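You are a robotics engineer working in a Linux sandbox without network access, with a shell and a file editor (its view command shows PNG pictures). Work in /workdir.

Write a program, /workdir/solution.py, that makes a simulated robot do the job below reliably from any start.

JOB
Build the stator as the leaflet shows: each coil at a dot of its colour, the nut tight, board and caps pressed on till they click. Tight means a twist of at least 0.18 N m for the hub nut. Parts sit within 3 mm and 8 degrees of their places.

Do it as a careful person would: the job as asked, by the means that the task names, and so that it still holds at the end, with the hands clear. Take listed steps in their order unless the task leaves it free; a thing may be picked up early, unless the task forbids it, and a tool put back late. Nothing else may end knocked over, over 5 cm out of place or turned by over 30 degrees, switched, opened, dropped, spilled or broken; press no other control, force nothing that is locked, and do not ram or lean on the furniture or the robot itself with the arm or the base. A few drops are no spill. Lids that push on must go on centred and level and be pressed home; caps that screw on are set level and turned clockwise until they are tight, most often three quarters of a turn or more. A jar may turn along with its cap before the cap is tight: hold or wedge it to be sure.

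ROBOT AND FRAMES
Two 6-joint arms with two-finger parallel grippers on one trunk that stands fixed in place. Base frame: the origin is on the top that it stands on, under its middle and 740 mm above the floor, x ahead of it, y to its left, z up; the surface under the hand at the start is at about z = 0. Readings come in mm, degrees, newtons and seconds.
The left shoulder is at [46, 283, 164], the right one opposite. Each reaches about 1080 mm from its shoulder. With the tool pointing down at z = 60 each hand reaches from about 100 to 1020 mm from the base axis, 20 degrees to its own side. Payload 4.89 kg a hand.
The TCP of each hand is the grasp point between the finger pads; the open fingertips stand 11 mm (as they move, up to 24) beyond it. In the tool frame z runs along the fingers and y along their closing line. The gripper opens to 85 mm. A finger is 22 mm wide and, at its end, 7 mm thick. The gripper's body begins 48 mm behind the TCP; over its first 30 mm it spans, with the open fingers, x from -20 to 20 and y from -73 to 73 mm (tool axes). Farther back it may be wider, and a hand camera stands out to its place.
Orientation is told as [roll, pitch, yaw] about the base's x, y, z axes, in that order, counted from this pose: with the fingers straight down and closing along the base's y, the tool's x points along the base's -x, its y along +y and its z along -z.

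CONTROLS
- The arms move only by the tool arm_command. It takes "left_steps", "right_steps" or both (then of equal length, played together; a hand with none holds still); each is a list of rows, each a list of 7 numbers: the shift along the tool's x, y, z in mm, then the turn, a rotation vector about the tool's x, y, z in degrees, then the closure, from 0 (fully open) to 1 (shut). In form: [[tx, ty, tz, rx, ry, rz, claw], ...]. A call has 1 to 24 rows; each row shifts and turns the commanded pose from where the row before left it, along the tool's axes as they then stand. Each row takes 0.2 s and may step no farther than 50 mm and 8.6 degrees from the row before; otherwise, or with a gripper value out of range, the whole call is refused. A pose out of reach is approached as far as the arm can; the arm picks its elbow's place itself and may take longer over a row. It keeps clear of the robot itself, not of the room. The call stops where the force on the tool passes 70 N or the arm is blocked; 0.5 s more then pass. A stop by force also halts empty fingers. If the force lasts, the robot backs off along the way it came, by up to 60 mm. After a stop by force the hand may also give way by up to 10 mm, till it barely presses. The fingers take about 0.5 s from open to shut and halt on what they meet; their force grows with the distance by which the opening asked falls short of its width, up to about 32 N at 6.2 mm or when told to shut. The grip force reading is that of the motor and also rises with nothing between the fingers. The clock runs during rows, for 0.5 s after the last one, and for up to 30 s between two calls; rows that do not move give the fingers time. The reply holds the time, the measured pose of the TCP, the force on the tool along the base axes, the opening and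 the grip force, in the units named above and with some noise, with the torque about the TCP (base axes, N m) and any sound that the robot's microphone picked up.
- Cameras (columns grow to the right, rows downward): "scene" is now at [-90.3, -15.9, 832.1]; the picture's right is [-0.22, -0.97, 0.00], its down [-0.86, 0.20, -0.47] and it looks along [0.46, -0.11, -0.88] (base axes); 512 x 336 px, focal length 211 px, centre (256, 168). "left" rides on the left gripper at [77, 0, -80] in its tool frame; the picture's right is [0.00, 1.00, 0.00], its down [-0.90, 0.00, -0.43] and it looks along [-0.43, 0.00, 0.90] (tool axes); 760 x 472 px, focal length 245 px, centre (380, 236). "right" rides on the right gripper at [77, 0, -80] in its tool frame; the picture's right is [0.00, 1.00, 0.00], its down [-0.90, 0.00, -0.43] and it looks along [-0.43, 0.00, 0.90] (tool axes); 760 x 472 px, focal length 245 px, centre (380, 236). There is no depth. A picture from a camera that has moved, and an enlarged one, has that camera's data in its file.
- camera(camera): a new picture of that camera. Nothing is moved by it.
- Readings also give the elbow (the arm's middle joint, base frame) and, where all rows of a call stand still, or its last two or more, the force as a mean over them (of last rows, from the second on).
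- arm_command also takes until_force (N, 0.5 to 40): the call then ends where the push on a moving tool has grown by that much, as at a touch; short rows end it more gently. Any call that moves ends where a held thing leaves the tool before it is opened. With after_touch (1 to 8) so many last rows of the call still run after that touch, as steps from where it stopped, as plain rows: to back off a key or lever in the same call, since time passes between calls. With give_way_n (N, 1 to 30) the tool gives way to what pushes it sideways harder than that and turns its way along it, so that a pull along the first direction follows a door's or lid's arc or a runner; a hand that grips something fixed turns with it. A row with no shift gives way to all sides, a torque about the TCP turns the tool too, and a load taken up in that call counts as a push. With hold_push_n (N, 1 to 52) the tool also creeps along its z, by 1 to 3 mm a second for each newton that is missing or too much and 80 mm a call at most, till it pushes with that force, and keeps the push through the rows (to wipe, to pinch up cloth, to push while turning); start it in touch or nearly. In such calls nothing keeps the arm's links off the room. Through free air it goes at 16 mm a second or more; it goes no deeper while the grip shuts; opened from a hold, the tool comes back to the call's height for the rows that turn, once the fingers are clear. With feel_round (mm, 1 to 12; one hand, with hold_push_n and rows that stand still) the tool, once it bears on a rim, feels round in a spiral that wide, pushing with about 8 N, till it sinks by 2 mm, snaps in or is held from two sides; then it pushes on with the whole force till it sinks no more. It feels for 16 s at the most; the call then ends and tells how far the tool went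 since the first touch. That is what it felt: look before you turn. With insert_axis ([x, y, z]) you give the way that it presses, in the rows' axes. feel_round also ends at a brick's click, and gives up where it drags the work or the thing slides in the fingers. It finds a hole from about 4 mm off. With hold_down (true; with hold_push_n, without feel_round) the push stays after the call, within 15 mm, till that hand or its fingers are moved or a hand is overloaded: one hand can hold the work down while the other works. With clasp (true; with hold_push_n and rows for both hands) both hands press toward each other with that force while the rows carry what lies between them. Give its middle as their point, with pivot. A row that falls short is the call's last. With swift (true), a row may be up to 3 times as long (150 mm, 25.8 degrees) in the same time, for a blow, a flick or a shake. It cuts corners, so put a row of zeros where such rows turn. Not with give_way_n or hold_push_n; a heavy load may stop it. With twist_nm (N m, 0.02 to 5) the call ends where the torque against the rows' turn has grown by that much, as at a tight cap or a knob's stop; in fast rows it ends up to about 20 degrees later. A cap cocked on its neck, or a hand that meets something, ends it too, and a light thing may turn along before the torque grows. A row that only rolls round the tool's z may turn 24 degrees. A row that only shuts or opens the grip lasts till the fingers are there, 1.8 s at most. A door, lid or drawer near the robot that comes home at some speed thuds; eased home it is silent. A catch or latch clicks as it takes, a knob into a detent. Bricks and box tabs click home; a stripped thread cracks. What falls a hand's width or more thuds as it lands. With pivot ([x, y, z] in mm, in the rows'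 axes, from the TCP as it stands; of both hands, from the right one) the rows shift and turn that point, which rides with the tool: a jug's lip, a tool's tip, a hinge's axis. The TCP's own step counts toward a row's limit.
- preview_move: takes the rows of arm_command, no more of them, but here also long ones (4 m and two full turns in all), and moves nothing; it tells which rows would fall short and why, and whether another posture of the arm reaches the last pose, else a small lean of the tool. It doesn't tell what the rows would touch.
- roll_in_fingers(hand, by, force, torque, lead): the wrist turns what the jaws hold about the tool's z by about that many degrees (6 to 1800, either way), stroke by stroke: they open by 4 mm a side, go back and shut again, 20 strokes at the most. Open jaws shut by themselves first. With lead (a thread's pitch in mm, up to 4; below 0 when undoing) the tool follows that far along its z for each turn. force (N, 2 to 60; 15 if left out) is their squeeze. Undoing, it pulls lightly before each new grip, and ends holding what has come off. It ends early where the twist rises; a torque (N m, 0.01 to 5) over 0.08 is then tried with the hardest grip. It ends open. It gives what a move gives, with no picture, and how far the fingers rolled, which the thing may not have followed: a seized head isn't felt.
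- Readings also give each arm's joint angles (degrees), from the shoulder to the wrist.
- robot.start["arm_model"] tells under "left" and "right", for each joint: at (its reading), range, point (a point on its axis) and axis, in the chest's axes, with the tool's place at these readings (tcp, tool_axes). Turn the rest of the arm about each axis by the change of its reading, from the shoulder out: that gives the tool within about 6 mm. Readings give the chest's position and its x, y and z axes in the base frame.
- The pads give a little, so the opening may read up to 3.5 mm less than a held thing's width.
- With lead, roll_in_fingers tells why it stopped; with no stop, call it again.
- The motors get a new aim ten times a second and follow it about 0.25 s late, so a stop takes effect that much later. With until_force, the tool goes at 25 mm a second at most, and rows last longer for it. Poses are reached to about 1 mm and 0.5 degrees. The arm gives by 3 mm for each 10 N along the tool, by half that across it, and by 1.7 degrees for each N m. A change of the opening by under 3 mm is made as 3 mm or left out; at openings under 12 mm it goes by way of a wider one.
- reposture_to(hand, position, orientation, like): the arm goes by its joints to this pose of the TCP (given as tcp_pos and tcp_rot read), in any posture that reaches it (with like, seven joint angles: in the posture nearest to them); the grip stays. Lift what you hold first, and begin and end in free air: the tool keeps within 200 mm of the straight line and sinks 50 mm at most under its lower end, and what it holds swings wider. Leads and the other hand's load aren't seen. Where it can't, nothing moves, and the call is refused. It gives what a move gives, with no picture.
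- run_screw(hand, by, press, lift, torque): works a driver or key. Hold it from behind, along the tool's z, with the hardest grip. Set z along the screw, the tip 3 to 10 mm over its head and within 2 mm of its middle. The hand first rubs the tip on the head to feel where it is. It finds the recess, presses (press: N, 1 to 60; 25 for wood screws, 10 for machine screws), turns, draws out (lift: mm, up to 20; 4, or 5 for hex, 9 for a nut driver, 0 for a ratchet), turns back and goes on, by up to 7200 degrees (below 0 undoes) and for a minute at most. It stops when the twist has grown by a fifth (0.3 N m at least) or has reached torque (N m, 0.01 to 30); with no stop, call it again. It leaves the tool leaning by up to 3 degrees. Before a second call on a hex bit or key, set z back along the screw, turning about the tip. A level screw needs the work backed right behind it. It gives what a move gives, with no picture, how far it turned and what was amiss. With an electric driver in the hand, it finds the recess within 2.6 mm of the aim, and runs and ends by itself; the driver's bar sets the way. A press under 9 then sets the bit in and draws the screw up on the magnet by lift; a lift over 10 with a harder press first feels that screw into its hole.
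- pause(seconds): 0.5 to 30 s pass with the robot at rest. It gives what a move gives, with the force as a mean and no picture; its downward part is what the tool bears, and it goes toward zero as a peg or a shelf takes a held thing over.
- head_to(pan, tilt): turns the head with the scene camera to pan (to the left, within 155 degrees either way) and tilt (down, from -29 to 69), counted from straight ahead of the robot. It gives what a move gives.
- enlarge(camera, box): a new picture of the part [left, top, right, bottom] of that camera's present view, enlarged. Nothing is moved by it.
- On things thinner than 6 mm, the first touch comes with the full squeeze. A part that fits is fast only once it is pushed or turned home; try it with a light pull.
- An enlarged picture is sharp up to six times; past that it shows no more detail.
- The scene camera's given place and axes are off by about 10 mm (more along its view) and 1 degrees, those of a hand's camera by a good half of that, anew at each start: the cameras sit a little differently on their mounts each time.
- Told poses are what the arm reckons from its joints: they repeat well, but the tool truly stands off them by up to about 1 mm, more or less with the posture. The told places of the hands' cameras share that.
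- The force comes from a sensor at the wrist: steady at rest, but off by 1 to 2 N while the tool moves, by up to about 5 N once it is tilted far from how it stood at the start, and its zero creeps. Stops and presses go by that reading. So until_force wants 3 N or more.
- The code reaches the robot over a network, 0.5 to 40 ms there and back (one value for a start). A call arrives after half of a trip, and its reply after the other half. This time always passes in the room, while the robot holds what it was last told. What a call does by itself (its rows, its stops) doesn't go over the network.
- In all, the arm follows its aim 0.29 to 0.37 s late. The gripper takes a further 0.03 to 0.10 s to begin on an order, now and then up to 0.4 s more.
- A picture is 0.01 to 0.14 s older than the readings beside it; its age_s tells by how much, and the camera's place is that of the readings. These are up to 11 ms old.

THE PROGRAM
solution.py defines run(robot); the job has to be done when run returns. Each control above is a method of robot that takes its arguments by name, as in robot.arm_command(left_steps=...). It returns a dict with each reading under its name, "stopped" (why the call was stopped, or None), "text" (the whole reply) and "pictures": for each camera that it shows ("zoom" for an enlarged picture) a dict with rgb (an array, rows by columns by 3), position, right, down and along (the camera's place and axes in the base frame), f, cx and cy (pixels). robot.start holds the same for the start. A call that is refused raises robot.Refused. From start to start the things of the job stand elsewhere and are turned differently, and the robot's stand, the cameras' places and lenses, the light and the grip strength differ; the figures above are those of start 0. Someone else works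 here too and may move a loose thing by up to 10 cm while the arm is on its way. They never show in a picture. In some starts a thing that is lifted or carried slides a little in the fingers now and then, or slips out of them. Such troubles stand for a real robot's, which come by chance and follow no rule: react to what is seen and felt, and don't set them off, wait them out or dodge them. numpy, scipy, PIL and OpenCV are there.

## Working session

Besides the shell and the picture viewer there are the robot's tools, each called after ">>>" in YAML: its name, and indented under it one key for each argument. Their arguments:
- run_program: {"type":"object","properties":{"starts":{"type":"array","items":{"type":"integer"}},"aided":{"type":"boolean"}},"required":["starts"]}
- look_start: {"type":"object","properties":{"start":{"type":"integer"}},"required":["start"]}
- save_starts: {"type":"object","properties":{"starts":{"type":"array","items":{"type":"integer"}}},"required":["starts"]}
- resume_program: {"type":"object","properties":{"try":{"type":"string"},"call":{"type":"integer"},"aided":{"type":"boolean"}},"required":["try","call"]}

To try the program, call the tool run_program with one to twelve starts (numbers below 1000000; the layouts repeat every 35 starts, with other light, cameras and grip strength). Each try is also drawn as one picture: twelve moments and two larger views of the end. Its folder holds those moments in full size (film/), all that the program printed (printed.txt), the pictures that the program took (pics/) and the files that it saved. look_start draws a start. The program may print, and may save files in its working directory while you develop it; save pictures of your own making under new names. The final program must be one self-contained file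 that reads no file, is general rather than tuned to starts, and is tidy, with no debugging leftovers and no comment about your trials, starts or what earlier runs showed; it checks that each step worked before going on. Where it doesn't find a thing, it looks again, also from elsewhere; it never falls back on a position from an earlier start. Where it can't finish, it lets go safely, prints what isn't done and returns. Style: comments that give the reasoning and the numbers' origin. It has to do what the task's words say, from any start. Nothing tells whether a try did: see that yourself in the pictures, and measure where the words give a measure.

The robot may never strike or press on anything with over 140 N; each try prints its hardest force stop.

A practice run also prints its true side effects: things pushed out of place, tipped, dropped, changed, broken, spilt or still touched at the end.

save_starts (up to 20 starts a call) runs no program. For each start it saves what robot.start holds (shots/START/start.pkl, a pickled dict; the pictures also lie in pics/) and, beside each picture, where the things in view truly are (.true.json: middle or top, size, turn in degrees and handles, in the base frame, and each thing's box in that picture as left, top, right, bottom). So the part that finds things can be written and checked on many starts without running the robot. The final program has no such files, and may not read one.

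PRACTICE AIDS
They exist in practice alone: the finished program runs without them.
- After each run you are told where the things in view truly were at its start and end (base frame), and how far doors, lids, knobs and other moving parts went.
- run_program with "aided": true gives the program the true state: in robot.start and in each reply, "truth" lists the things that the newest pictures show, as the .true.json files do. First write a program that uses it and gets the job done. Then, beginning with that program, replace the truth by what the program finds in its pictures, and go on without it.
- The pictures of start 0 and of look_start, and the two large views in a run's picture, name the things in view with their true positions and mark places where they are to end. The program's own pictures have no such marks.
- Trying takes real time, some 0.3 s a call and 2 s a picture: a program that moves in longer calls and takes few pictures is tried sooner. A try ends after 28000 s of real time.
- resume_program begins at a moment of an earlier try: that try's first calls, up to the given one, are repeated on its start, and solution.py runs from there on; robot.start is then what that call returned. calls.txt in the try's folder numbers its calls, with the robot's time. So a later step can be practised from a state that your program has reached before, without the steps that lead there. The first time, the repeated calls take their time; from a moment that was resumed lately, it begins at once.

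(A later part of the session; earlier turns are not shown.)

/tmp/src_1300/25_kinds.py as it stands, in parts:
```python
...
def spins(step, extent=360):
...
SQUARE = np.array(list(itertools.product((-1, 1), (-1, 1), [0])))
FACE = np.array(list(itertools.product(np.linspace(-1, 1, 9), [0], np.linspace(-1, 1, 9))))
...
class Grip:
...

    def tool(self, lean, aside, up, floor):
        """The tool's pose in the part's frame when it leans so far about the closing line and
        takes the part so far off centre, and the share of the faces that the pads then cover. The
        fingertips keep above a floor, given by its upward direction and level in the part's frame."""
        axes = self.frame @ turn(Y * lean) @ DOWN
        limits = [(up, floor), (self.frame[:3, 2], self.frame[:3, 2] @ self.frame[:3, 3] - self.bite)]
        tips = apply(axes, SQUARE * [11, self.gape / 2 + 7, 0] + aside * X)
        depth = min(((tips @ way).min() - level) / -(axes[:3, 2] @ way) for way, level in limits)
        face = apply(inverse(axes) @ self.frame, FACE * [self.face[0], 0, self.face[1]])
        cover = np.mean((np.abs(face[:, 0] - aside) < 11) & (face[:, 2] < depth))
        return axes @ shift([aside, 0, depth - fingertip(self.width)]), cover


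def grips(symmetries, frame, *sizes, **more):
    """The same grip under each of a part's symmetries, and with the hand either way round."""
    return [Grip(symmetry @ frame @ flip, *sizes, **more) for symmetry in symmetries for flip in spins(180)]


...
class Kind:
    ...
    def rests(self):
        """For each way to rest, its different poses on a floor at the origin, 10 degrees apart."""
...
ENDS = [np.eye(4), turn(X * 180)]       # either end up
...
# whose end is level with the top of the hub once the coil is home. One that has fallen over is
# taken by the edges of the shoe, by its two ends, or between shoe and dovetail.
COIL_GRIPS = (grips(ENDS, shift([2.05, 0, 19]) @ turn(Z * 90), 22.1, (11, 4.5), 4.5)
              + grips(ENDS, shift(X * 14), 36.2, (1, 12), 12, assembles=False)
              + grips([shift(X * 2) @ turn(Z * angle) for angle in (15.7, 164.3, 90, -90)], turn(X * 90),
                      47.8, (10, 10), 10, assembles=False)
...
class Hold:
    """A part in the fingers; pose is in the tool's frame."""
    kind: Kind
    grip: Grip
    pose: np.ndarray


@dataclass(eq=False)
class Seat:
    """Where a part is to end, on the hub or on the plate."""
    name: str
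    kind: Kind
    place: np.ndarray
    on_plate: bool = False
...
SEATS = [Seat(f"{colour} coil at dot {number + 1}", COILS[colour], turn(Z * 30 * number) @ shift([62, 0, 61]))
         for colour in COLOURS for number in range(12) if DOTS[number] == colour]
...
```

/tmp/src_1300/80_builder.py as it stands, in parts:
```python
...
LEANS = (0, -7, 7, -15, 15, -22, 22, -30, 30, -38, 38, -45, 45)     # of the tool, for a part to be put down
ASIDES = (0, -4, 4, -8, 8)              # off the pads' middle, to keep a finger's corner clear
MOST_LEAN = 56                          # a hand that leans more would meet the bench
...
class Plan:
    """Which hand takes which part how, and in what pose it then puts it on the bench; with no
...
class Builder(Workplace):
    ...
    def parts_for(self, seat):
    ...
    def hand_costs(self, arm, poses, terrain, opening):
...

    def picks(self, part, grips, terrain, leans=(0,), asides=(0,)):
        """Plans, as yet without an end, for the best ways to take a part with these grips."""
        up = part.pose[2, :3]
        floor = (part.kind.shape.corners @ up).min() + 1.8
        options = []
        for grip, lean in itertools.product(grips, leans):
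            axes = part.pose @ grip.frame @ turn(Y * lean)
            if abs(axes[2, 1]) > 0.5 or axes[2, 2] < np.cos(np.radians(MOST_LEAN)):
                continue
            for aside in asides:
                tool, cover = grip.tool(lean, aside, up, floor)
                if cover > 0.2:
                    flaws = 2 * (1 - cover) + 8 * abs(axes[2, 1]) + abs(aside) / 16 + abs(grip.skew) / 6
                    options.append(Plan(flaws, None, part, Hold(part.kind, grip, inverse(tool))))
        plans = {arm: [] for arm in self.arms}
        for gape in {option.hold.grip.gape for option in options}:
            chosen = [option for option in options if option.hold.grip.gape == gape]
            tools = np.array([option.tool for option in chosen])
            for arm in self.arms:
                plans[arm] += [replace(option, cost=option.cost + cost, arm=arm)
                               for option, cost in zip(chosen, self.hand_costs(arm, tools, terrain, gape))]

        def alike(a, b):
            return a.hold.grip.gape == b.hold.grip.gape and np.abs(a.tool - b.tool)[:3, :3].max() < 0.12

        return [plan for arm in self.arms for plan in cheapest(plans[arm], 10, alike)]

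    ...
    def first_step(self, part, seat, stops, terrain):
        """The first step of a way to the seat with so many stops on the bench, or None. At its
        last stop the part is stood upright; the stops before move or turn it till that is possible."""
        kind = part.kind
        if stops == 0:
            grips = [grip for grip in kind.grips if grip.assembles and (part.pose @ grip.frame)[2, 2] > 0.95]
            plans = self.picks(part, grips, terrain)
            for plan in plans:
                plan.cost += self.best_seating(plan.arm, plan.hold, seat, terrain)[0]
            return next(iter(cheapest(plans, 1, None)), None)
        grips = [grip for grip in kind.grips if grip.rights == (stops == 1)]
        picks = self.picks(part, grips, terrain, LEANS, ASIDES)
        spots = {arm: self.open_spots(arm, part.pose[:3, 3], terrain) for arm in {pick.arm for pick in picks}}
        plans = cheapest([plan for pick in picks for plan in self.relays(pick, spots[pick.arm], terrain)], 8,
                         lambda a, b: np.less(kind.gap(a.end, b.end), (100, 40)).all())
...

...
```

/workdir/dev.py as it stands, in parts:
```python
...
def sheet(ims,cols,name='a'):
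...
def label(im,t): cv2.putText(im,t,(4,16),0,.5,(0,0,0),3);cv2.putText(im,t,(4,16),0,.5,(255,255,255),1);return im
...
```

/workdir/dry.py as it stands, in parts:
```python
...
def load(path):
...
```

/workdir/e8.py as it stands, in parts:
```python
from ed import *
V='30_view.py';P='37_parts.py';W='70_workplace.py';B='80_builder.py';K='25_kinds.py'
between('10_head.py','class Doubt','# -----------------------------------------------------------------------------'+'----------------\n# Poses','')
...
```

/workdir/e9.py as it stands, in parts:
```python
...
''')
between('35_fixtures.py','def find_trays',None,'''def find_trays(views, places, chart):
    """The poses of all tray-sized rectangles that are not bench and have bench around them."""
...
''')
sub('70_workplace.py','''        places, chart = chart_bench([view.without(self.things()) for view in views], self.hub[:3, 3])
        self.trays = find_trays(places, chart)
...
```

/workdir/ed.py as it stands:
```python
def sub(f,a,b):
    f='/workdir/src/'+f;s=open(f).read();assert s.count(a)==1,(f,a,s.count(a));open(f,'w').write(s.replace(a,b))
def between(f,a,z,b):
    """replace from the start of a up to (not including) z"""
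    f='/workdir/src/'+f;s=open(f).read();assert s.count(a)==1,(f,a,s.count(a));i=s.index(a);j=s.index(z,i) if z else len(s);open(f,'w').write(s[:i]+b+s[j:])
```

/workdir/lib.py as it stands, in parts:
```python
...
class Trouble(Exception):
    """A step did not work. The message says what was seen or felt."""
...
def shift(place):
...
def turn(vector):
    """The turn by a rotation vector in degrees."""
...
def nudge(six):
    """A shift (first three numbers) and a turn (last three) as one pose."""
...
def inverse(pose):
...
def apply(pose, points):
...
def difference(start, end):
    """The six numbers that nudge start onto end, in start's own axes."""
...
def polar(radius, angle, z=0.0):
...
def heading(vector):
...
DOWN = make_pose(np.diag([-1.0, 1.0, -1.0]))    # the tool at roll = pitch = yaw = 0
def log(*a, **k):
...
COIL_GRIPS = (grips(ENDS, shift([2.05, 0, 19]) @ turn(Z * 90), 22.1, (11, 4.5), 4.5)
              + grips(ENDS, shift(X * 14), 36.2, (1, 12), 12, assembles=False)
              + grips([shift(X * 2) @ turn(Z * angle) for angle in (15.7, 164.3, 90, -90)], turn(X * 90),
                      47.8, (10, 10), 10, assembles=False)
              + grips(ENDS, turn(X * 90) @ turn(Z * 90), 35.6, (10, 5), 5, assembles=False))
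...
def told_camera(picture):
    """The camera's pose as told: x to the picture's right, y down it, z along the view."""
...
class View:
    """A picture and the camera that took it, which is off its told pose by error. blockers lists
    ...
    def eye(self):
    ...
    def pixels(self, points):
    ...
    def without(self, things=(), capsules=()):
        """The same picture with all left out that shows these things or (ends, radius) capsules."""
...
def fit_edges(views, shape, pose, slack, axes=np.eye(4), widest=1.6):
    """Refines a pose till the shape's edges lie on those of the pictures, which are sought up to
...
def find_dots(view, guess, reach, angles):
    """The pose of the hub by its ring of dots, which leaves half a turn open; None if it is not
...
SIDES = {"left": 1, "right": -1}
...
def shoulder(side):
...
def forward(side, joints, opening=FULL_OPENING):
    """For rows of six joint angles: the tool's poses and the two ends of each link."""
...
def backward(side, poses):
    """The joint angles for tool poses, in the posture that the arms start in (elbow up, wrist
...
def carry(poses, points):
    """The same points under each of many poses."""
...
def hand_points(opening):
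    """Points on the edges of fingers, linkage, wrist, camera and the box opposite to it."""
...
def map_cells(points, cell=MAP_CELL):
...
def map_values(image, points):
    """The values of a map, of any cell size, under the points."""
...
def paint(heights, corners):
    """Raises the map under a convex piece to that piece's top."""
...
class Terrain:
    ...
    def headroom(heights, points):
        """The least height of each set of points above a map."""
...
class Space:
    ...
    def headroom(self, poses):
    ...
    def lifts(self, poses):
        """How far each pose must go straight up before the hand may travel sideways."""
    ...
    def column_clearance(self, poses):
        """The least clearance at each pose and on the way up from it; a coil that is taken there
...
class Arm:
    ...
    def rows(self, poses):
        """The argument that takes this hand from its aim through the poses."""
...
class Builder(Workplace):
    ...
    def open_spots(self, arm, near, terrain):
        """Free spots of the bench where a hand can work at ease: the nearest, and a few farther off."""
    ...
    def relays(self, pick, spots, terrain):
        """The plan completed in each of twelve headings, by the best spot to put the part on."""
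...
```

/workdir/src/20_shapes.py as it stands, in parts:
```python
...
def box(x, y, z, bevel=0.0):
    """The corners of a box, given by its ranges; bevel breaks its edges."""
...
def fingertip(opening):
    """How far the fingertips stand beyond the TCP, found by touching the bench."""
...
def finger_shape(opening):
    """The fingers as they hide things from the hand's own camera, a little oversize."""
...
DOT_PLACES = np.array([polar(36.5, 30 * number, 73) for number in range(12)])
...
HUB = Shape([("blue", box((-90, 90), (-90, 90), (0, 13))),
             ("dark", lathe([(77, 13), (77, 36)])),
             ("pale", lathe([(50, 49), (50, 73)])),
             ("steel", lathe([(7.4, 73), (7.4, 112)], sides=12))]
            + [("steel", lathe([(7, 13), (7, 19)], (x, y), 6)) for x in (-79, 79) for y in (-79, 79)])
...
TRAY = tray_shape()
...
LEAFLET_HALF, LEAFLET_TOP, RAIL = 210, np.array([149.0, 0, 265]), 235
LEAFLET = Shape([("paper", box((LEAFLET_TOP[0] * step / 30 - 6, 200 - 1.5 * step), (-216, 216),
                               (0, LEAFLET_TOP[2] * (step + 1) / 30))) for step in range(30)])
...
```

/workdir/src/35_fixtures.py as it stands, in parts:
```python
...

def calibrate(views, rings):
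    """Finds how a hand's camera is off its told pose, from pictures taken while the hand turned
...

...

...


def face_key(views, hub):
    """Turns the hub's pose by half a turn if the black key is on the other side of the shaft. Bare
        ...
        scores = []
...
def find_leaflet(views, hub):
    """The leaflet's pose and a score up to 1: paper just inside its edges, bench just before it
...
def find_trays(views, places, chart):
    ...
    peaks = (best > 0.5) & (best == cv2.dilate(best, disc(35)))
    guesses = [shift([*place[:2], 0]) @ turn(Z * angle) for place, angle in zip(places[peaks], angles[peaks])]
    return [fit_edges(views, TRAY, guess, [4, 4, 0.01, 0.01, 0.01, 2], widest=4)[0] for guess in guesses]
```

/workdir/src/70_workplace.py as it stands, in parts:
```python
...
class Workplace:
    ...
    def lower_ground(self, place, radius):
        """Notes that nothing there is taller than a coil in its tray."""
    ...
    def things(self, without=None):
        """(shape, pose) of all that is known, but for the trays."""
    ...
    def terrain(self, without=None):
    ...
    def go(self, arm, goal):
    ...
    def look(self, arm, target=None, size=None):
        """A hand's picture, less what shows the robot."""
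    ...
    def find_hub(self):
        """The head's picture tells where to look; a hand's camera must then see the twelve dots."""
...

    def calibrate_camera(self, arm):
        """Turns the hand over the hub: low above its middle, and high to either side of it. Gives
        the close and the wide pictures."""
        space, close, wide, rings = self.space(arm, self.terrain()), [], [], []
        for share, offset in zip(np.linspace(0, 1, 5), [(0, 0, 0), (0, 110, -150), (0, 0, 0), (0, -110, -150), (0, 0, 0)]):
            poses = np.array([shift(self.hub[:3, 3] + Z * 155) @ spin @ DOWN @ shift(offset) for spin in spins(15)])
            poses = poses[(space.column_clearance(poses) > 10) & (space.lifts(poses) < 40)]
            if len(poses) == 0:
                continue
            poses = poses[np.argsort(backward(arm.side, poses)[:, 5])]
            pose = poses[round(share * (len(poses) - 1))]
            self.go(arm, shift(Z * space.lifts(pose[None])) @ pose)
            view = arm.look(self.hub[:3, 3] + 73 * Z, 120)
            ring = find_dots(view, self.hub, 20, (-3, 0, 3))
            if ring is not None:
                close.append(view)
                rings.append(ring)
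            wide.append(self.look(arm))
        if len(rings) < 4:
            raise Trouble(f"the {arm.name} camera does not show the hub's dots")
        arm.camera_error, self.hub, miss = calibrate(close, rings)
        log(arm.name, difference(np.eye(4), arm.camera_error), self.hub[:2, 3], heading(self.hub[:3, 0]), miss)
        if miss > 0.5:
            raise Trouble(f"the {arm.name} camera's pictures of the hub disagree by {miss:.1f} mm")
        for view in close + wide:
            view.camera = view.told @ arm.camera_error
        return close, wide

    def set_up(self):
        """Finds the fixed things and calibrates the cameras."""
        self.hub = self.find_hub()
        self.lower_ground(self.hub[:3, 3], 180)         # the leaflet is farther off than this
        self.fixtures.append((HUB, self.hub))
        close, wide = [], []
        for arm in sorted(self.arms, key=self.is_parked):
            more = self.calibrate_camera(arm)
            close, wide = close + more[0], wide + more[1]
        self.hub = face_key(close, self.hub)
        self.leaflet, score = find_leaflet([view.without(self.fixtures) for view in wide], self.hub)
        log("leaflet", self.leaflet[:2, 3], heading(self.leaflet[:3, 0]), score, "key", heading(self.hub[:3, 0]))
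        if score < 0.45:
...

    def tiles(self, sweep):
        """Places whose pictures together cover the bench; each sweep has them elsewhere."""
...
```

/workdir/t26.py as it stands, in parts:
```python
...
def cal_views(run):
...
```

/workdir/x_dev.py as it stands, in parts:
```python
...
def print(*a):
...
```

```bash
cd /workdir; cat > t27.py <<'E'
from t26 import *
def cal(vs,rings,side,mount,mode,true):
    seen=[v.pixels(apply(r,DOT_PLACES)) for v,r in zip(vs,rings)]
    level=shift([*rings[0][:2,3],0])@turn(Z*heading(rings[0][:3,0]))
    tools=[v.told@inverse(mount) for v in vs];qs=[backward(side,t)[0] for t in tools]
    extra={'none':[1e-3]*6,'tilt':[.3,.3,1e-3,1e-3,1e-3,1e-3],'tiltz':[.3,.3,1,1e-3,1e-3,1e-3],'joints':[.15]*6,'f':[.01]+[1e-3]*5}[mode]
    slack=np.array([6,6,6,.6,.6,.6,20,20,.1,.1,.1,5]+extra)
    def misses(u):
        dots=apply(level@nudge(u[6:12]),DOT_PLACES);rows=[]
        for v,px,t,q in zip(vs,seen,tools,qs):
            c=v.told;f=v.focal
            if mode.startswith('tilt'): c=shift(t[:3,3]+Z*u[14])@turn([u[12],u[13],0])@shift(-t[:3,3])@c
            if mode=='joints': c=forward(side,q+u[12:])[0][0]@inverse(forward(side,q)[0][0])@c
            if mode=='f': f=f*(1+u[12])
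            l=apply(inverse(c@nudge(u[:6])),dots);rows.append(l[:,:2]-(px-v.centre)/f*l[:,2:])
        return np.ravel(rows)
    u=least_squares(lambda u:np.r_[misses(u)/.3,u/slack],np.zeros(18)).x
    h=apply(level@nudge(u[6:12]),DOT_PLACES).mean(0)
    print('  ',mode.ljust(6),u[:6],h[:2],u[12:].round(2),round(np.abs(misses(u)).mean(),3))
for run in sys.argv[1:]:
    d,out=cal_views(run)
    for name,a,ps in out:
        vs=[View(p,a['gains'],blockers=[(finger_shape(85),told_camera(p)@inverse(a['mount']))]) for c,p in ps]
        rings=[find_dots(v,d['hub'],20,(-3,0,3)) for v in vs];print(run,name)
        for mode in('none','tilt','tiltz','joints','f'): cal(vs,rings,SIDES[name],a['mount'],mode,None)
E
OMP_NUM_THREADS=1 python t27.py 031_start58 030_start67 031_start62 030_start0
```

```text
031_start58 right
   none   [ 3.89 -2.54 -7.32 -0.06 -0.04  0.01] [ 349.72 -140.  ] [0. 0. 0. 0. 0. 0.] 0.055
   tilt   [ 3.72 -2.44 -7.01 -0.02  0.01 -0.04] [ 349.91 -140.01] [-0.01 -0.09  0.    0.    0.    0.  ] 0.026
   tiltz  [ 3.72 -2.5  -6.89 -0.02  0.01 -0.04] [ 349.91 -140.01] [-0.01 -0.09  0.13  0.    0.    0.  ] 0.026
   joints [ 3.74 -2.39 -6.88  0.02  0.   -0.01] [ 350.3  -139.93] [ 0.   -0.   -0.    0.08  0.03  0.  ] 0.025
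   f      [ 3.85 -2.7  -6.09 -0.1  -0.03  0.01] [ 349.76 -139.99] [-0.  0.  0.  0.  0.  0.] 0.039
031_start58 left
   none   [-4.12  0.43 -2.72  0.87 -0.61  0.91] [ 347.89 -139.81] [0. 0. 0. 0. 0. 0.] 0.296
   tilt   [-4.88 -0.15 -4.73  0.68 -0.38  0.43] [ 348.91 -140.11] [-0.02 -0.53  0.    0.    0.    0.  ] 0.04
   tiltz  [-4.88 -0.26 -4.5   0.68 -0.38  0.43] [ 348.91 -140.11] [-0.02 -0.53  0.26  0.    0.    0.  ] 0.04
   joints [-4.59 -0.5  -3.9   0.69 -0.47  0.62] [ 350.23 -140.89] [ 0.01 -0.03  0.02  0.37  0.2  -0.04] 0.049
   f      [-4.19  1.05 -9.4   1.02 -0.59  0.91] [ 348.06 -139.99] [0.03 0.   0.   0.   0.   0.  ] 0.137
030_start67 left
   none   [-0.69 -1.43 -8.99 -0.07  0.22 -1.02] [150.09  41.06] [0. 0. 0. 0. 0. 0.] 0.161
   tilt   [ -0.2   -1.83 -10.08  -0.19   0.07  -0.78] [150.13  40.51] [-0.28  0.03  0.    0.    0.    0.  ] 0.034
   tiltz  [-0.2  -1.93 -9.87 -0.19  0.07 -0.78] [150.13  40.51] [-0.28  0.03  0.24  0.    0.    0.  ] 0.034
   joints [-0.39 -1.96 -9.66 -0.17  0.13 -0.85] [150.44  39.55] [ 0.    0.   -0.02  0.2  -0.09  0.05] 0.036
   f      [ -0.7   -1.11 -12.7    0.02   0.22  -1.04] [150.15  40.94] [0.01 0.   0.   0.   0.   0.  ] 0.082
030_start67 right
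   none   [ 0.85 -2.35 -0.55  0.16 -0.3  -0.52] [150.05  39.88] [0. 0. 0. 0. 0. 0.] 0.085
   tilt   [ 0.97 -2.27 -0.26  0.19 -0.34 -0.48] [150.06  40.05] [0.08 0.01 0.   0.   0.   0.  ] 0.063
   tiltz  [ 0.97 -2.29 -0.2   0.19 -0.34 -0.48] [150.06  40.05] [0.08 0.01 0.06 0.   0.   0.  ] 0.063
   joints [ 0.93 -2.25 -0.17  0.21 -0.33 -0.49] [150.11  40.36] [ 0.   -0.   -0.    0.07 -0.03 -0.02] 0.063
   f      [ 0.85 -2.51  0.6   0.11 -0.3  -0.52] [150.07  39.92] [-0.  0.  0.  0.  0.  0.] 0.07
031_start62 right
   none   [1.68 0.95 0.64 0.09 0.09 0.22] [349.9  -90.41] [0. 0. 0. 0. 0. 0.] 0.067
   tilt   [1.8  1.09 1.02 0.14 0.05 0.27] [350.05 -90.25] [ 0.09 -0.06 -0.    0.    0.    0.  ] 0.015
   tiltz  [1.8  1.09 1.   0.14 0.05 0.27] [350.05 -90.25] [ 0.09 -0.06 -0.01  0.    0.    0.  ] 0.015
   joints [1.77 1.26 0.77 0.17 0.06 0.22] [350.03 -90.1 ] [ 0.    0.01  0.05  0.11 -0.04  0.01] 0.016
   f      [1.66 0.73 2.04 0.03 0.09 0.23] [349.94 -90.4 ] [-0.01  0.    0.    0.    0.    0.  ] 0.035
031_start62 left
   none   [-4.39  1.75  3.3   0.02 -0.29  0.47] [351.25 -90.08] [0. 0. 0. 0. 0. 0.] 0.115
   tilt   [-4.51  1.88  3.74  0.06 -0.24  0.38] [351.16 -89.86] [ 0.11  0.01 -0.    0.    0.    0.  ] 0.084
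   tiltz  [-4.51  1.94  3.62  0.06 -0.24  0.38] [351.16 -89.86] [ 0.11  0.01 -0.14  0.    0.    0.  ] 0.084
   joints [-4.48  2.21  3.06  0.06 -0.25  0.4 ] [350.75 -89.3 ] [ 0.    0.04  0.03 -0.08  0.03 -0.03] 0.083
   f      [-4.38  1.62  4.63 -0.02 -0.29  0.47] [351.2  -90.04] [-0.01  0.    0.    0.    0.    0.  ] 0.101
030_start0 right
   none   [ 2.93  2.62 -3.51 -0.2  -0.27 -0.1 ] [ 349.57 -139.97] [0. 0. 0. 0. 0. 0.] 0.039
   tilt   [ 2.74  2.62 -3.44 -0.2  -0.21 -0.17] [ 349.64 -140.05] [-0.05 -0.04  0.    0.    0.    0.  ] 0.035
   tiltz  [ 2.74  2.56 -3.33 -0.2  -0.21 -0.17] [ 349.64 -140.05] [-0.05 -0.04  0.13  0.    0.    0.  ] 0.035
   joints [ 2.78  2.55 -3.08 -0.17 -0.22 -0.12] [ 350.1  -139.99] [ 0.   -0.02 -0.03  0.02  0.04  0.  ] 0.034
   f      [ 2.92  2.57 -3.21 -0.21 -0.27 -0.1 ] [ 349.58 -139.97] [-0.  0.  0.  0.  0.  0.] 0.037
030_start0 left
   none   [ 0.04 -3.33  2.83 -0.   -0.12  0.2 ] [ 349.76 -139.84] [0. 0. 0. 0. 0. 0.] 0.109
   tilt   [-0.06 -3.56  2.12 -0.07 -0.09  0.14] [ 350.06 -140.04] [-0.07 -0.13 -0.    0.    0.    0.  ] 0.03
   tiltz  [-0.06 -3.53  2.06 -0.07 -0.09  0.14] [ 350.06 -140.04] [-0.07 -0.13 -0.07  0.    0.    0.  ] 0.03
   joints [-0.02 -3.45  1.96 -0.06 -0.1   0.16] [ 350.23 -140.11] [ 0.    0.01  0.04  0.13  0.03 -0.01] 0.029
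   f      [ 0.05 -3.15  0.51  0.05 -0.12  0.2 ] [ 349.83 -139.91] [0.01 0.   0.   0.   0.   0.  ] 0.059
```

```bash
cd /workdir; cat > e10.py <<'E'
from ed import *
# calibration with the arm's tilt
between('35_fixtures.py','def calibrate(','def face_key','''def calibrate(views, tools, rings):
    """Finds how a hand's camera is off its told pose, from pictures taken while the tool turned
    over the hub, and the poses that the ring of dots seemed to have. Gives that error, the true
    pose of the hub and the mean miss in mm."""
    seen = [view.pixels(apply(ring, DOT_PLACES)) for view, ring in zip(views, rings)]
    guess = shift([*rings[0][:2, 3], 0]) @ turn(Z * heading(rings[0][:3, 0]))
    # The camera is off by about 6 mm and 0.6 degrees; the fixture stands flat on the bench; and
    # the tool as a whole may lean a little more than the arm reckons.
    slack = np.array([6, 6, 6, 0.6, 0.6, 0.6, 20, 20, 0.1, 0.1, 0.1, 5, 0.3, 0.3])

    def misses(unknowns):
        dots, rows = apply(guess @ nudge(unknowns[6:12]), DOT_PLACES), []
        for view, tool, pixels in zip(views, tools, seen):
            lean = shift(tool[:3, 3]) @ turn([*unknowns[12:], 0]) @ shift(-tool[:3, 3])
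            local = apply(inverse(lean @ view.told @ nudge(unknowns[:6])), dots)
            rows.append(local[:, :2] - (pixels - view.centre) / view.focal * local[:, 2:])
        return np.ravel(rows)

    best = least_squares(lambda unknowns: np.r_[misses(unknowns) / 0.3, unknowns / slack], 0 * slack).x
    hub = guess @ nudge(best[6:12])
    middle = apply(hub, DOT_PLACES).mean(0)
    return (nudge(best[:6]), shift([*middle[:2], 0]) @ turn(Z * heading(hub[:3, 0])),
            np.abs(misses(best)).mean())


''')
sub('35_fixtures.py','''    guesses = [shift([*place[:2], 0]) @ turn(Z * angle) for place, angle in zip(places[peaks], angles[peaks])]
    return [fit_edges(views, TRAY, guess, [4, 4, 0.01, 0.01, 0.01, 2], widest=4)[0] for guess in guesses]
''','''    trays = []
    for place, angle in zip(places[peaks] * [1, 1, 0], angles[peaks]):
        # The rim has three edges side by side, so a fit from one guess may settle on the wrong one.
        fits = [fit_edges(views, TRAY, shift(place) @ turn(Z * angle) @ shift(offset),
                          [4, 4, 0.01, 0.01, 0.01, 2], widest=4) for offset in 3 * SQUARE]
        trays.append(max(fits, key=lambda fit: fit[1])[0])
    return trays
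''')
between('70_workplace.py','    def calibrate_camera','    def tiles','''    def calibrate_camera(self, arm):
        """Turns the hand over the hub: low above its middle, and high to either side of it. Gives
        the hub's pose as this hand sees it, and the close and the wide pictures."""
        space, sightings, wide = self.space(arm, self.terrain()), [], []
        for share, (aside, back) in zip(np.linspace(0, 1, 5), [(0, 0), (110, 150), (0, 0), (-110, 150), (0, 0)]):
            poses = shift(self.hub[:3, 3] + Z * 155) @ np.array(spins(15)) @ DOWN @ shift([0, aside, -back])
            poses = poses[(space.column_clearance(poses) > 10) & (space.lifts(poses) < 40)]
            if len(poses) == 0:
                continue
            poses = poses[np.argsort(backward(arm.side, poses)[:, 5])]
            pose = poses[round(share * (len(poses) - 1))]
            self.go(arm, shift(Z * space.lifts(pose[None])) @ pose)
            view = arm.look(self.hub[:3, 3] + 73 * Z, 120)
            ring = find_dots(view, self.hub, 20, (-3, 0, 3))
            if ring is not None:
                sightings.append((view, arm.pose, ring))
            wide.append(self.look(arm))
        if len(sightings) < 4:
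            raise Trouble(f"the {arm.name} camera does not show the hub's dots")
        close, tools, rings = zip(*sightings)
        arm.camera_error, hub, miss = calibrate(close, tools, rings)
        log(arm.name, difference(np.eye(4), arm.camera_error), hub[:2, 3], heading(hub[:3, 0]), miss)
        if miss > 0.5:
            raise Trouble(f"the {arm.name} camera's pictures of the hub disagree by {miss:.1f} mm")
        for view in [*close, *wide]:
            view.camera = view.told @ arm.camera_error
        return hub, list(close), wide

    def set_up(self):
        """Finds the fixed things and calibrates the cameras."""
        self.hub = self.find_hub()
        self.lower_ground(self.hub[:3, 3], 180)         # the leaflet is farther off than this
        self.fixtures.append((HUB, self.hub))
        hubs, close, wide = zip(*map(self.calibrate_camera, sorted(self.arms, key=self.is_parked)))
        self.hub = face_key(sum(close, []), hubs[0] @ nudge(difference(*hubs) / 2))
        self.leaflet, score = find_leaflet([view.without(self.fixtures) for view in sum(wide, [])], self.hub)
        log("leaflet", self.leaflet[:2, 3], heading(self.leaflet[:3, 0]), score, "key", heading(self.hub[:3, 0]))
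        if score < 0.45:
            raise Trouble("the leaflet was not found")
        self.fixtures[1:] = [(HUB, self.hub), (LEAFLET, self.leaflet)]
        # The station's bench is 1400 mm long; what lies beyond it and behind the rail stays unknown.
        bench = map_cells(apply(self.leaflet, box((-800, RAIL), (-700, 700), (0, 0))))
        cv2.fillConvexPoly(self.ground, cv2.convexHull(bench[:, ::-1].astype(np.int32)), 0)

''')
# shallower grips
between('25_kinds.py','    def tool(self, lean','def grips(','''    def tool(self, lean, aside, up, floor):
        """The tool's pose in the part's frame when it leans so far about the closing line and
        takes the part so far off centre. The fingertips keep above a floor, given by its upward
        direction and its level in the part's frame."""
        axes = self.frame @ turn(Y * lean) @ DOWN
        limits = [(up, floor), (self.frame[:3, 2], self.frame[:3, 2] @ self.frame[:3, 3] - self.bite)]
        tips = apply(axes, SQUARE * [11, self.gape / 2 + 7, 0] + aside * X)
        depth = min(((tips @ way).min() - level) / -(axes[:3, 2] @ way) for way, level in limits)
        return axes @ shift([aside, 0, depth - fingertip(self.width)])


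''')
sub('25_kinds.py','''    grip: Grip
    pose: np.ndarray

''','''    grip: Grip
    pose: np.ndarray

    @property
    def cover(self):
        """The share of the part's two faces that lies between the pads."""
        face = apply(self.pose @ self.grip.frame, FACE * [self.grip.face[0], 0, self.grip.face[1]])
        return np.mean((np.abs(face[:, 0]) < 11) & (face[:, 2] < fingertip(self.grip.width)))

''')
between('80_builder.py','    def picks(','        def alike(a, b)','''    def picks(self, part, grips, terrain, freely):
        """Plans, as yet without an end, for the best ways to take a part with these grips. If it
        is taken freely, the hand may lean, grip off centre and stay above what is in its way."""
        up = part.pose[2, :3]
        floor = (part.kind.shape.corners @ up).min() + 1.8
        options = {}
        for grip, lean in itertools.product(grips, LEANS if freely else [0]):
            axes = part.pose @ grip.frame @ turn(Y * lean)
            if abs(axes[2, 1]) < 0.5 and axes[2, 2] > np.cos(np.radians(MOST_LEAN)):
                for aside in ASIDES if freely else [0]:
                    hold = Hold(part.kind, grip, inverse(grip.tool(lean, aside, up, floor)))
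                    flaws = 8 * abs(axes[2, 1]) + abs(aside) / 16 + abs(grip.skew) / 6
                    options.setdefault(grip.gape, []).append(Plan(flaws, None, part, hold))
        plans = {arm: [] for arm in self.arms}
        for gape, group in options.items():
            tools = np.array([option.tool for option in group])
            lacks = 1.5 - terrain.headroom(terrain.tight, carry(tools, hand_points(round(gape))))
            for option, lack in zip(group, freely * np.maximum(lacks, 0) / -tools[:, 2, 2]):
                option.hold.pose = shift(Z * lack) @ option.hold.pose
            group = [option for option in group if option.hold.cover > 0.2]
            tools = np.array([option.tool for option in group])
            for arm in self.arms if group else []:
                plans[arm] += [replace(option, cost=option.cost + cost + 2 * (1 - option.hold.cover), arm=arm)
                               for option, cost in zip(group, self.hand_costs(arm, tools, terrain, gape))]

''')
sub('80_builder.py','plans = self.picks(part, grips, terrain)','plans = self.picks(part, grips, terrain, freely=False)')
sub('80_builder.py','self.picks(part, grips, terrain, LEANS, ASIDES)','self.picks(part, grips, terrain, freely=True)')
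E
python e10.py; ./build.sh
cat > mc.py <<'E'
"""plannability of dropped parts: mc.py N where kinds..."""
from dry import *
import multiprocessing as mp
RUNS=['031_start56','031_start60','031_start64','031_start65','031_start66','030_start49','030_start54','031_start36','030_start67','031_start57']
def raw_heights(b,part):
    h=b.ground.copy()
    for shape,pose in b.things(part)+[(TRAY,t) for t in b.trays]:
        for c in shape.pieces: paint(h,apply(pose,c))
    return h
def case(seed,where,kinds):
    g=np.random.default_rng(seed);run=RUNS[g.integers(len(RUNS))]
    ks=[i for i,s in enumerate(SEATS) if any(k in s.kind.name for k in kinds)];k=ks[g.integers(len(ks))];seat=SEATS[k]
    b=load(f'runs/{run}/states/{k}.pkl');parts=b.parts_for(seat);part=parts[g.integers(len(parts))];kind=part.kind;old=part.pose
    h=raw_heights(b,part);way=g.integers(len(kind.rests)) if 'coil' not in kind.name else g.choice(5,p=[.1,.55,.27,.03,.05])
    def ok(T):
        P=apply(T,kind.shape.points);return (P[:,2]-map_values(h,P)).min()>-0.6
    for _ in range(5000):
        if where=='near': p=old[:2,3]+g.normal(0,35,2)
        if where=='way': p=old[:2,3]+g.uniform()*(b.hub[:2,3]-old[:2,3])+g.normal(0,40,2)
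        if where=='foot': p=apply(b.hub,[*g.uniform(-110,110,2),0])[:2]
        if where=='any': p=apply(b.leaflet,[g.uniform(-560,0),g.uniform(-600,600),0])[:2]
        fl=map_values(h,p)
        if fl>40 or fl==18 or min(np.hypot(*(p-shoulder(s)[:2])) for s in(1,-1))<95+kind.shape.radius: continue
        T=shift([*p,fl])@turn(Z*g.uniform(0,360))@kind.rests[way][0]
        if ok(T): break
    else: return None
    if g.uniform()<.5:   # roll on till it meets something, 25 mm at most
        d=shift(polar(1,g.uniform(0,360)))
        for _ in range(25):
            if ok(d@T) and map_values(h,(d@T)[:3,3])==fl: T=d@T
    part.pose=T;return b,part,seat,run,k,way
def one(a):
    c=case(*a)
    if c is None: return None
    b,part,seat,run,k,way=c;t=time.time();n=None
    for stops in range(4):
        p=b.first_step(part,seat,stops,b.terrain(without=part))
        if p: n=stops;break
    return a[0],run,part.kind.name,way,part.pose[:3,3].round(),n,time.time()-t,p and p.hold.cover
if __name__=='__main__':
    N=int(sys.argv[1]);C=collections.Counter();ts=[]
    with mp.Pool(2) as P:
        for r in P.imap(one,[(s,sys.argv[2],sys.argv[3:]) for s in range(N)]):
            if r is None: continue
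            C[r[2].split()[-1],int(r[3]),r[5]]+=1;ts.append(r[6])
            if r[5] is None: print('FAIL',r[:5],flush=True)
    print(sorted(C.items(),key=str),'time',np.percentile(ts,[50,90,100]))
E
export OMP_NUM_THREADS=1; time python mc.py 150 near coil
```

```text
FAIL (3, '030_start67', 'yellow coil', 2, array([ 328., -140.,   22.]))
FAIL (7, '031_start57', 'green coil', 2, array([ 248., -361.,   22.]))
FAIL (13, '030_start67', 'blue coil', 2, array([274., 316.,  22.]))
FAIL (14, '031_start60', 'blue coil', 2, array([ 340., -400.,   22.]))
FAIL (20, '030_start67', 'yellow coil', 1, array([280., 336.,  18.]))
FAIL (21, '031_start65', 'blue coil', 2, array([343., 263.,  22.]))
FAIL (28, '030_start54', 'blue coil', 2, array([171.,  93.,  22.]))
FAIL (31, '030_start49', 'blue coil', 2, array([293., 277.,  22.]))
FAIL (33, '030_start67', 'green coil', 2, array([337., 257.,  22.]))
FAIL (36, '031_start65', 'yellow coil', 2, array([265., 324.,  22.]))
FAIL (38, '031_start64', 'green coil', 2, array([289., 364.,  22.]))
FAIL (41, '030_start54', 'blue coil', 2, array([ 283., -467.,   22.]))
FAIL (42, '031_start56', 'blue coil', 2, array([ 274., -362.,   22.]))
FAIL (44, '030_start54', 'yellow coil', 1, array([ 265., -438.,   18.]))
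FAIL (45, '031_start57', 'green coil', 2, array([ 287., -335.,   22.]))
FAIL (57, '031_start56', 'blue coil', 2, array([ 256., -424.,   22.]))
FAIL (58, '030_start49', 'yellow coil', 2, array([ 263., -266.,   22.]))
FAIL (59, '031_start36', 'green coil', 2, array([ 320., -383.,   22.]))
FAIL (61, '031_start66', 'green coil', 2, array([ 292., -383.,   22.]))
FAIL (62, '031_start66', 'green coil', 2, array([281., 241.,  22.]))
FAIL (66, '031_start57', 'blue coil', 2, array([ 294., -356.,   22.]))
FAIL (68, '031_start66', 'green coil', 2, array([297., 200.,  22.]))
FAIL (69, '031_start56', 'green coil', 2, array([ 211., -389.,   22.]))
FAIL (74, '031_start60', 'blue coil', 2, array([ 331., -450.,   22.]))
FAIL (75, '030_start54', 'yellow coil', 2, array([167., 160.,  22.]))
FAIL (76, '030_start49', 'blue coil', 2, array([ 318., -192.,   22.]))
FAIL (81, '031_start56', 'green coil', 2, array([355., 170.,  22.]))
FAIL (82, '031_start36', 'blue coil', 2, array([291., 249.,  22.]))
FAIL (84, '030_start54', 'blue coil', 2, array([186., 119.,  22.]))
FAIL (88, '030_start49', 'yellow coil', 2, array([ 270., -245.,   22.]))
FAIL (89, '030_start67', 'green coil', 2, array([ 275., -228.,   22.]))
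FAIL (91, '031_start36', 'yellow coil', 2, array([ 305., -386.,   22.]))
FAIL (94, '031_start56', 'yellow coil', 2, array([ 227., -438.,   22.]))
FAIL (95, '031_start66', 'green coil', 1, array([303., 226.,  18.]))
FAIL (98, '031_start65', 'blue coil', 2, array([280., 297.,  22.]))
FAIL (102, '031_start66', 'yellow coil', 2, array([159., 308.,  18.]))
FAIL (109, '030_start49', 'green coil', 2, array([ 215., -252.,   22.]))
FAIL (112, '031_start60', 'yellow coil', 2, array([ 298., -475.,   22.]))
FAIL (119, '031_start66', 'blue coil', 2, array([ 298., -447.,   22.]))
FAIL (124, '030_start67', 'blue coil', 4, array([172., 359.,  22.]))
FAIL (129, '030_start49', 'green coil', 2, array([ 216., -256.,   22.]))
FAIL (132, '030_start67', 'yellow coil', 2, array([ 343., -180.,   22.]))
FAIL (135, '031_start66', 'green coil', 2, array([274., 184.,  22.]))
FAIL (140, '030_start54', 'blue coil', 2, array([ 399., -517.,   18.]))
FAIL (147, '031_start56', 'blue coil', 2, array([ 308., -529.,   18.]))
[(('coil', 0, 0), 12), (('coil', 0, 1), 3), (('coil', 1, 1), 48), (('coil', 1, 2), 34), (('coil', 1, None), 3), (('coil', 2, None), 41), (('coil', 3, 1), 4), (('coil', 4, 1), 4), (('coil', 4, None), 1)] time [0.27 5.81 8.46]
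real	2m2.938s
user	3m58.672s
sys	0m3.423s
```

```bash
cd /workdir; cat > t28.py <<'E'
from mc import *
b,part,seat,run,k,way=case(int(sys.argv[1]),sys.argv[2],sys.argv[3:]);kind=part.kind;terrain=b.terrain(without=part)
print(run,k,way,part.pose[2,:3])
for i,g in enumerate(kind.grips):
    p=b.picks(part,[g],terrain,True)
    if not p: continue
    spots=b.open_spots(p[0].arm,part.pose[:3,3],terrain);r=[x for q in p if q.arm is p[0].arm for x in b.relays(q,spots,terrain) if np.isfinite(x.cost)]
    print(i,g.width,g.rights,'up after',g.frame[:3,2].round(2),len(p),[(round(x.cost,1),round(x.hold.cover,2),round(np.degrees(np.arccos(-x.tool[2,2])))) for x in p[:4]],'relays',len(r))
E
python t28.py 3 near coil; python t28.py 14 near coil
```

```text
030_start67 1 2 [-1.  0.  0.]
031_start60 9 2 [-1.  0.  0.]/workdir/t28.py:8: RuntimeWarning: invalid value encountered in arccos
  print(i,g.width,g.rights,'up after',g.frame[:3,2].round(2),len(p),[(round(x.cost,1),round(x.hold.cover,2),round(np.degrees(np.arccos(-x.tool[2,2])))) for x in p[:4]],'relays',len(r))
Traceback (most recent call last):
  File "/workdir/t28.py", line 8, in <module>
    print(i,g.width,g.rights,'up after',g.frame[:3,2].round(2),len(p),[(round(x.cost,1),round(x.hold.cover,2),round(np.degrees(np.arccos(-x.tool[2,2])))) for x in p[:4]],'relays',len(r))
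                                                                                                              ~~~~~^^^^^^^^^^^^^^^^^^^^^^^^^^^^^^^^^^^^^
ValueError: cannot convert float NaN to integer
```

```bash
cd /workdir; sed -i 's/round(np.degrees(np.arccos(-x.tool\[2,2\])))/round(np.degrees(np.arccos(min(1,-x.tool[2,2]))))/; s/round(x.cost,1),round(x.hold.cover,2)/float(round(x.cost,1)),float(round(x.hold.cover,2))/' t28.py; python t28.py 14 near coil;  python t28.py 21 near coil; python - <<'E'
from dev import *
for i,g in enumerate(COIL_GRIPS): print(i,g.width,g.frame[:3,3],'y',g.frame[:3,1].round(2),'z',g.frame[:3,2].round(2))
E
```

```text
031_start60 9 2 [-1.  0.  0.]
14 47.8 False up after [-1. -0.  0.] 13 [(1.7, 0.67, 0), (1.7, 0.56, 7), (1.9, 0.46, 15), (2.2, 0.3, 30)] relays 60
15 47.8 False up after [-1. -0.  0.] 13 [(1.9, 0.67, 0), (2.0, 0.56, 7), (2.1, 0.46, 15), (2.4, 0.3, 30)] relays 60
031_start65 9 2 [-1.  0.  0.]
14 47.8 False up after [-1. -0.  0.] 16 [(2.3, 0.67, 0), (2.4, 0.56, 7), (2.5, 0.46, 15), (2.6, 0.3, 30)] relays 108
15 47.8 False up after [-1. -0.  0.] 16 [(1.9, 0.67, 0), (2.0, 0.56, 7), (2.2, 0.46, 15), (2.2, 0.56, 7)] relays 108
0 22.1 [ 2.05  0.   19.  ] y [-1.  0.  0.] z [0. 0. 1.]
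1 22.1 [ 2.05  0.   19.  ] y [ 1. -0.  0.] z [0. 0. 1.]
2 22.1 [  2.05  -0.   -19.  ] y [-1. -0.  0.] z [ 0. -0. -1.]
3 22.1 [  2.05  -0.   -19.  ] y [ 1.  0. -0.] z [ 0. -0. -1.]
4 36.2 [14.  0.  0.] y [0. 1. 0.] z [0. 0. 1.]
5 36.2 [14.  0.  0.] y [-0. -1.  0.] z [0. 0. 1.]
6 36.2 [14.  0.  0.] y [ 0. -1.  0.] z [ 0. -0. -1.]
7 36.2 [14.  0.  0.] y [-0.  1. -0.] z [ 0. -0. -1.]
8 47.8 [2. 0. 0.] y [-0.  0.  1.] z [ 0.27 -0.96  0.  ]
9 47.8 [2. 0. 0.] y [-0. -0. -1.] z [ 0.27 -0.96  0.  ]
10 47.8 [2. 0. 0.] y [-0. -0.  1.] z [0.27 0.96 0.  ]
11 47.8 [2. 0. 0.] y [ 0.  0. -1.] z [0.27 0.96 0.  ]
12 47.8 [2. 0. 0.] y [-0.  0.  1.] z [ 1. -0.  0.]
13 47.8 [2. 0. 0.] y [ 0. -0. -1.] z [ 1. -0.  0.]
14 47.8 [2. 0. 0.] y [0. 0. 1.] z [-1. -0.  0.]
15 47.8 [2. 0. 0.] y [-0.  0. -1.] z [-1. -0.  0.]
16 35.6 [0. 0. 0.] y [-1.  0.  0.] z [ 0. -1.  0.]
17 35.6 [0. 0. 0.] y [ 1. -0. -0.] z [ 0. -1.  0.]
18 35.6 [0. 0. 0.] y [-1. -0. -0.] z [ 0.  1. -0.]
19 35.6 [0. 0. 0.] y [1. 0. 0.] z [ 0.  1. -0.]
```

```bash
cd /workdir; cat > e11.py <<'E'
from ed import *
sub('25_kinds.py','''# taken by the edges of the shoe, by its two ends, or between shoe and dovetail.''','''# taken by the edges of the shoe or of the inner flange, by its two ends, or from shoe to dovetail.''')
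sub('25_kinds.py','''              + grips([shift(X * 2) @''','''              + grips(ENDS, shift(X * -8), 24.6, (1, 16), 7, assembles=False)
              + grips([shift(X * 2) @''')
sub('25_kinds.py','''        """The share of the part's two faces that lies between the pads."""
        face = apply(self.pose @ self.grip.frame, FACE * [self.grip.face[0], 0, self.grip.face[1]])
        return np.mean((np.abs(face[:, 0]) < 11) & (face[:, 2] < fingertip(self.grip.width)))
''','''        """The share of the two faces that the pads cover; none if something wider lies between them."""
        def between_pads(points):
            return points[(np.abs(points[:, 0]) < 11) & (points[:, 2] < fingertip(self.grip.width))]

        if (np.abs(between_pads(apply(self.pose, self.kind.shape.points[::3]))[:, 1]) > self.grip.width / 2 + 0.7).any():
            return 0.0
        face = apply(self.pose @ self.grip.frame, FACE * [self.grip.face[0], 0, self.grip.face[1]])
        return len(between_pads(face)) / len(face)
''')
E
python e11.py; ./build.sh; export OMP_NUM_THREADS=1; time python mc.py 150 near coil
```

```text
FAIL (20, '030_start67', 'yellow coil', 1, array([280., 336.,  18.]))
FAIL (44, '030_start54', 'yellow coil', 1, array([ 265., -438.,   18.]))
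FAIL (58, '030_start49', 'yellow coil', 2, array([ 263., -266.,   22.]))
FAIL (61, '031_start66', 'green coil', 2, array([ 292., -383.,   22.]))
FAIL (88, '030_start49', 'yellow coil', 2, array([ 270., -245.,   22.]))
FAIL (95, '031_start66', 'green coil', 1, array([303., 226.,  18.]))
FAIL (124, '030_start67', 'blue coil', 4, array([172., 359.,  22.]))
FAIL (132, '030_start67', 'yellow coil', 2, array([ 343., -180.,   22.]))
[(('coil', 0, 0), 12), (('coil', 0, 1), 3), (('coil', 1, 1), 48), (('coil', 1, 2), 34), (('coil', 1, None), 3), (('coil', 2, 1), 33), (('coil', 2, 2), 4), (('coil', 2, None), 4), (('coil', 3, 1), 4), (('coil', 4, 1), 4), (('coil', 4, None), 1)] time [0.18 0.87 1.29]
real	0m29.731s
user	0m56.264s
sys	0m1.156s
```

```bash
cd /workdir; cat > mcv.py <<'E'
from mc import *
ims=[]
for s in map(int,sys.argv[1].split(',')):
    b,part,seat,run,k,way=case(s,sys.argv[2],sys.argv[3:]);h=raw_heights(b,part);h2=h.copy()
    for c in part.kind.shape.pieces: paint(h2,apply(part.pose,c))
    c=map_cells(part.pose[:3,3]).astype(int);w=np.s_[c[0]-60:c[0]+60,c[1]-60:c[1]+60]
    im=cv2.cvtColor(np.clip(h2[w]*3+40,0,255).astype(np.uint8),cv2.COLOR_GRAY2BGR);im[(h2!=h)[w],0]=0
    ims.append(label(cv2.resize(im[::-1,::-1],None,fx=2.5,fy=2.5,interpolation=0),f'{s} {part.kind.name} w{way} {part.pose[:2,3].round()}'))
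sheet(ims,min(5,len(ims)))
E
python mcv.py 20,44,58,61,88,95,124,132 near coil
```

```text
(no output)
```

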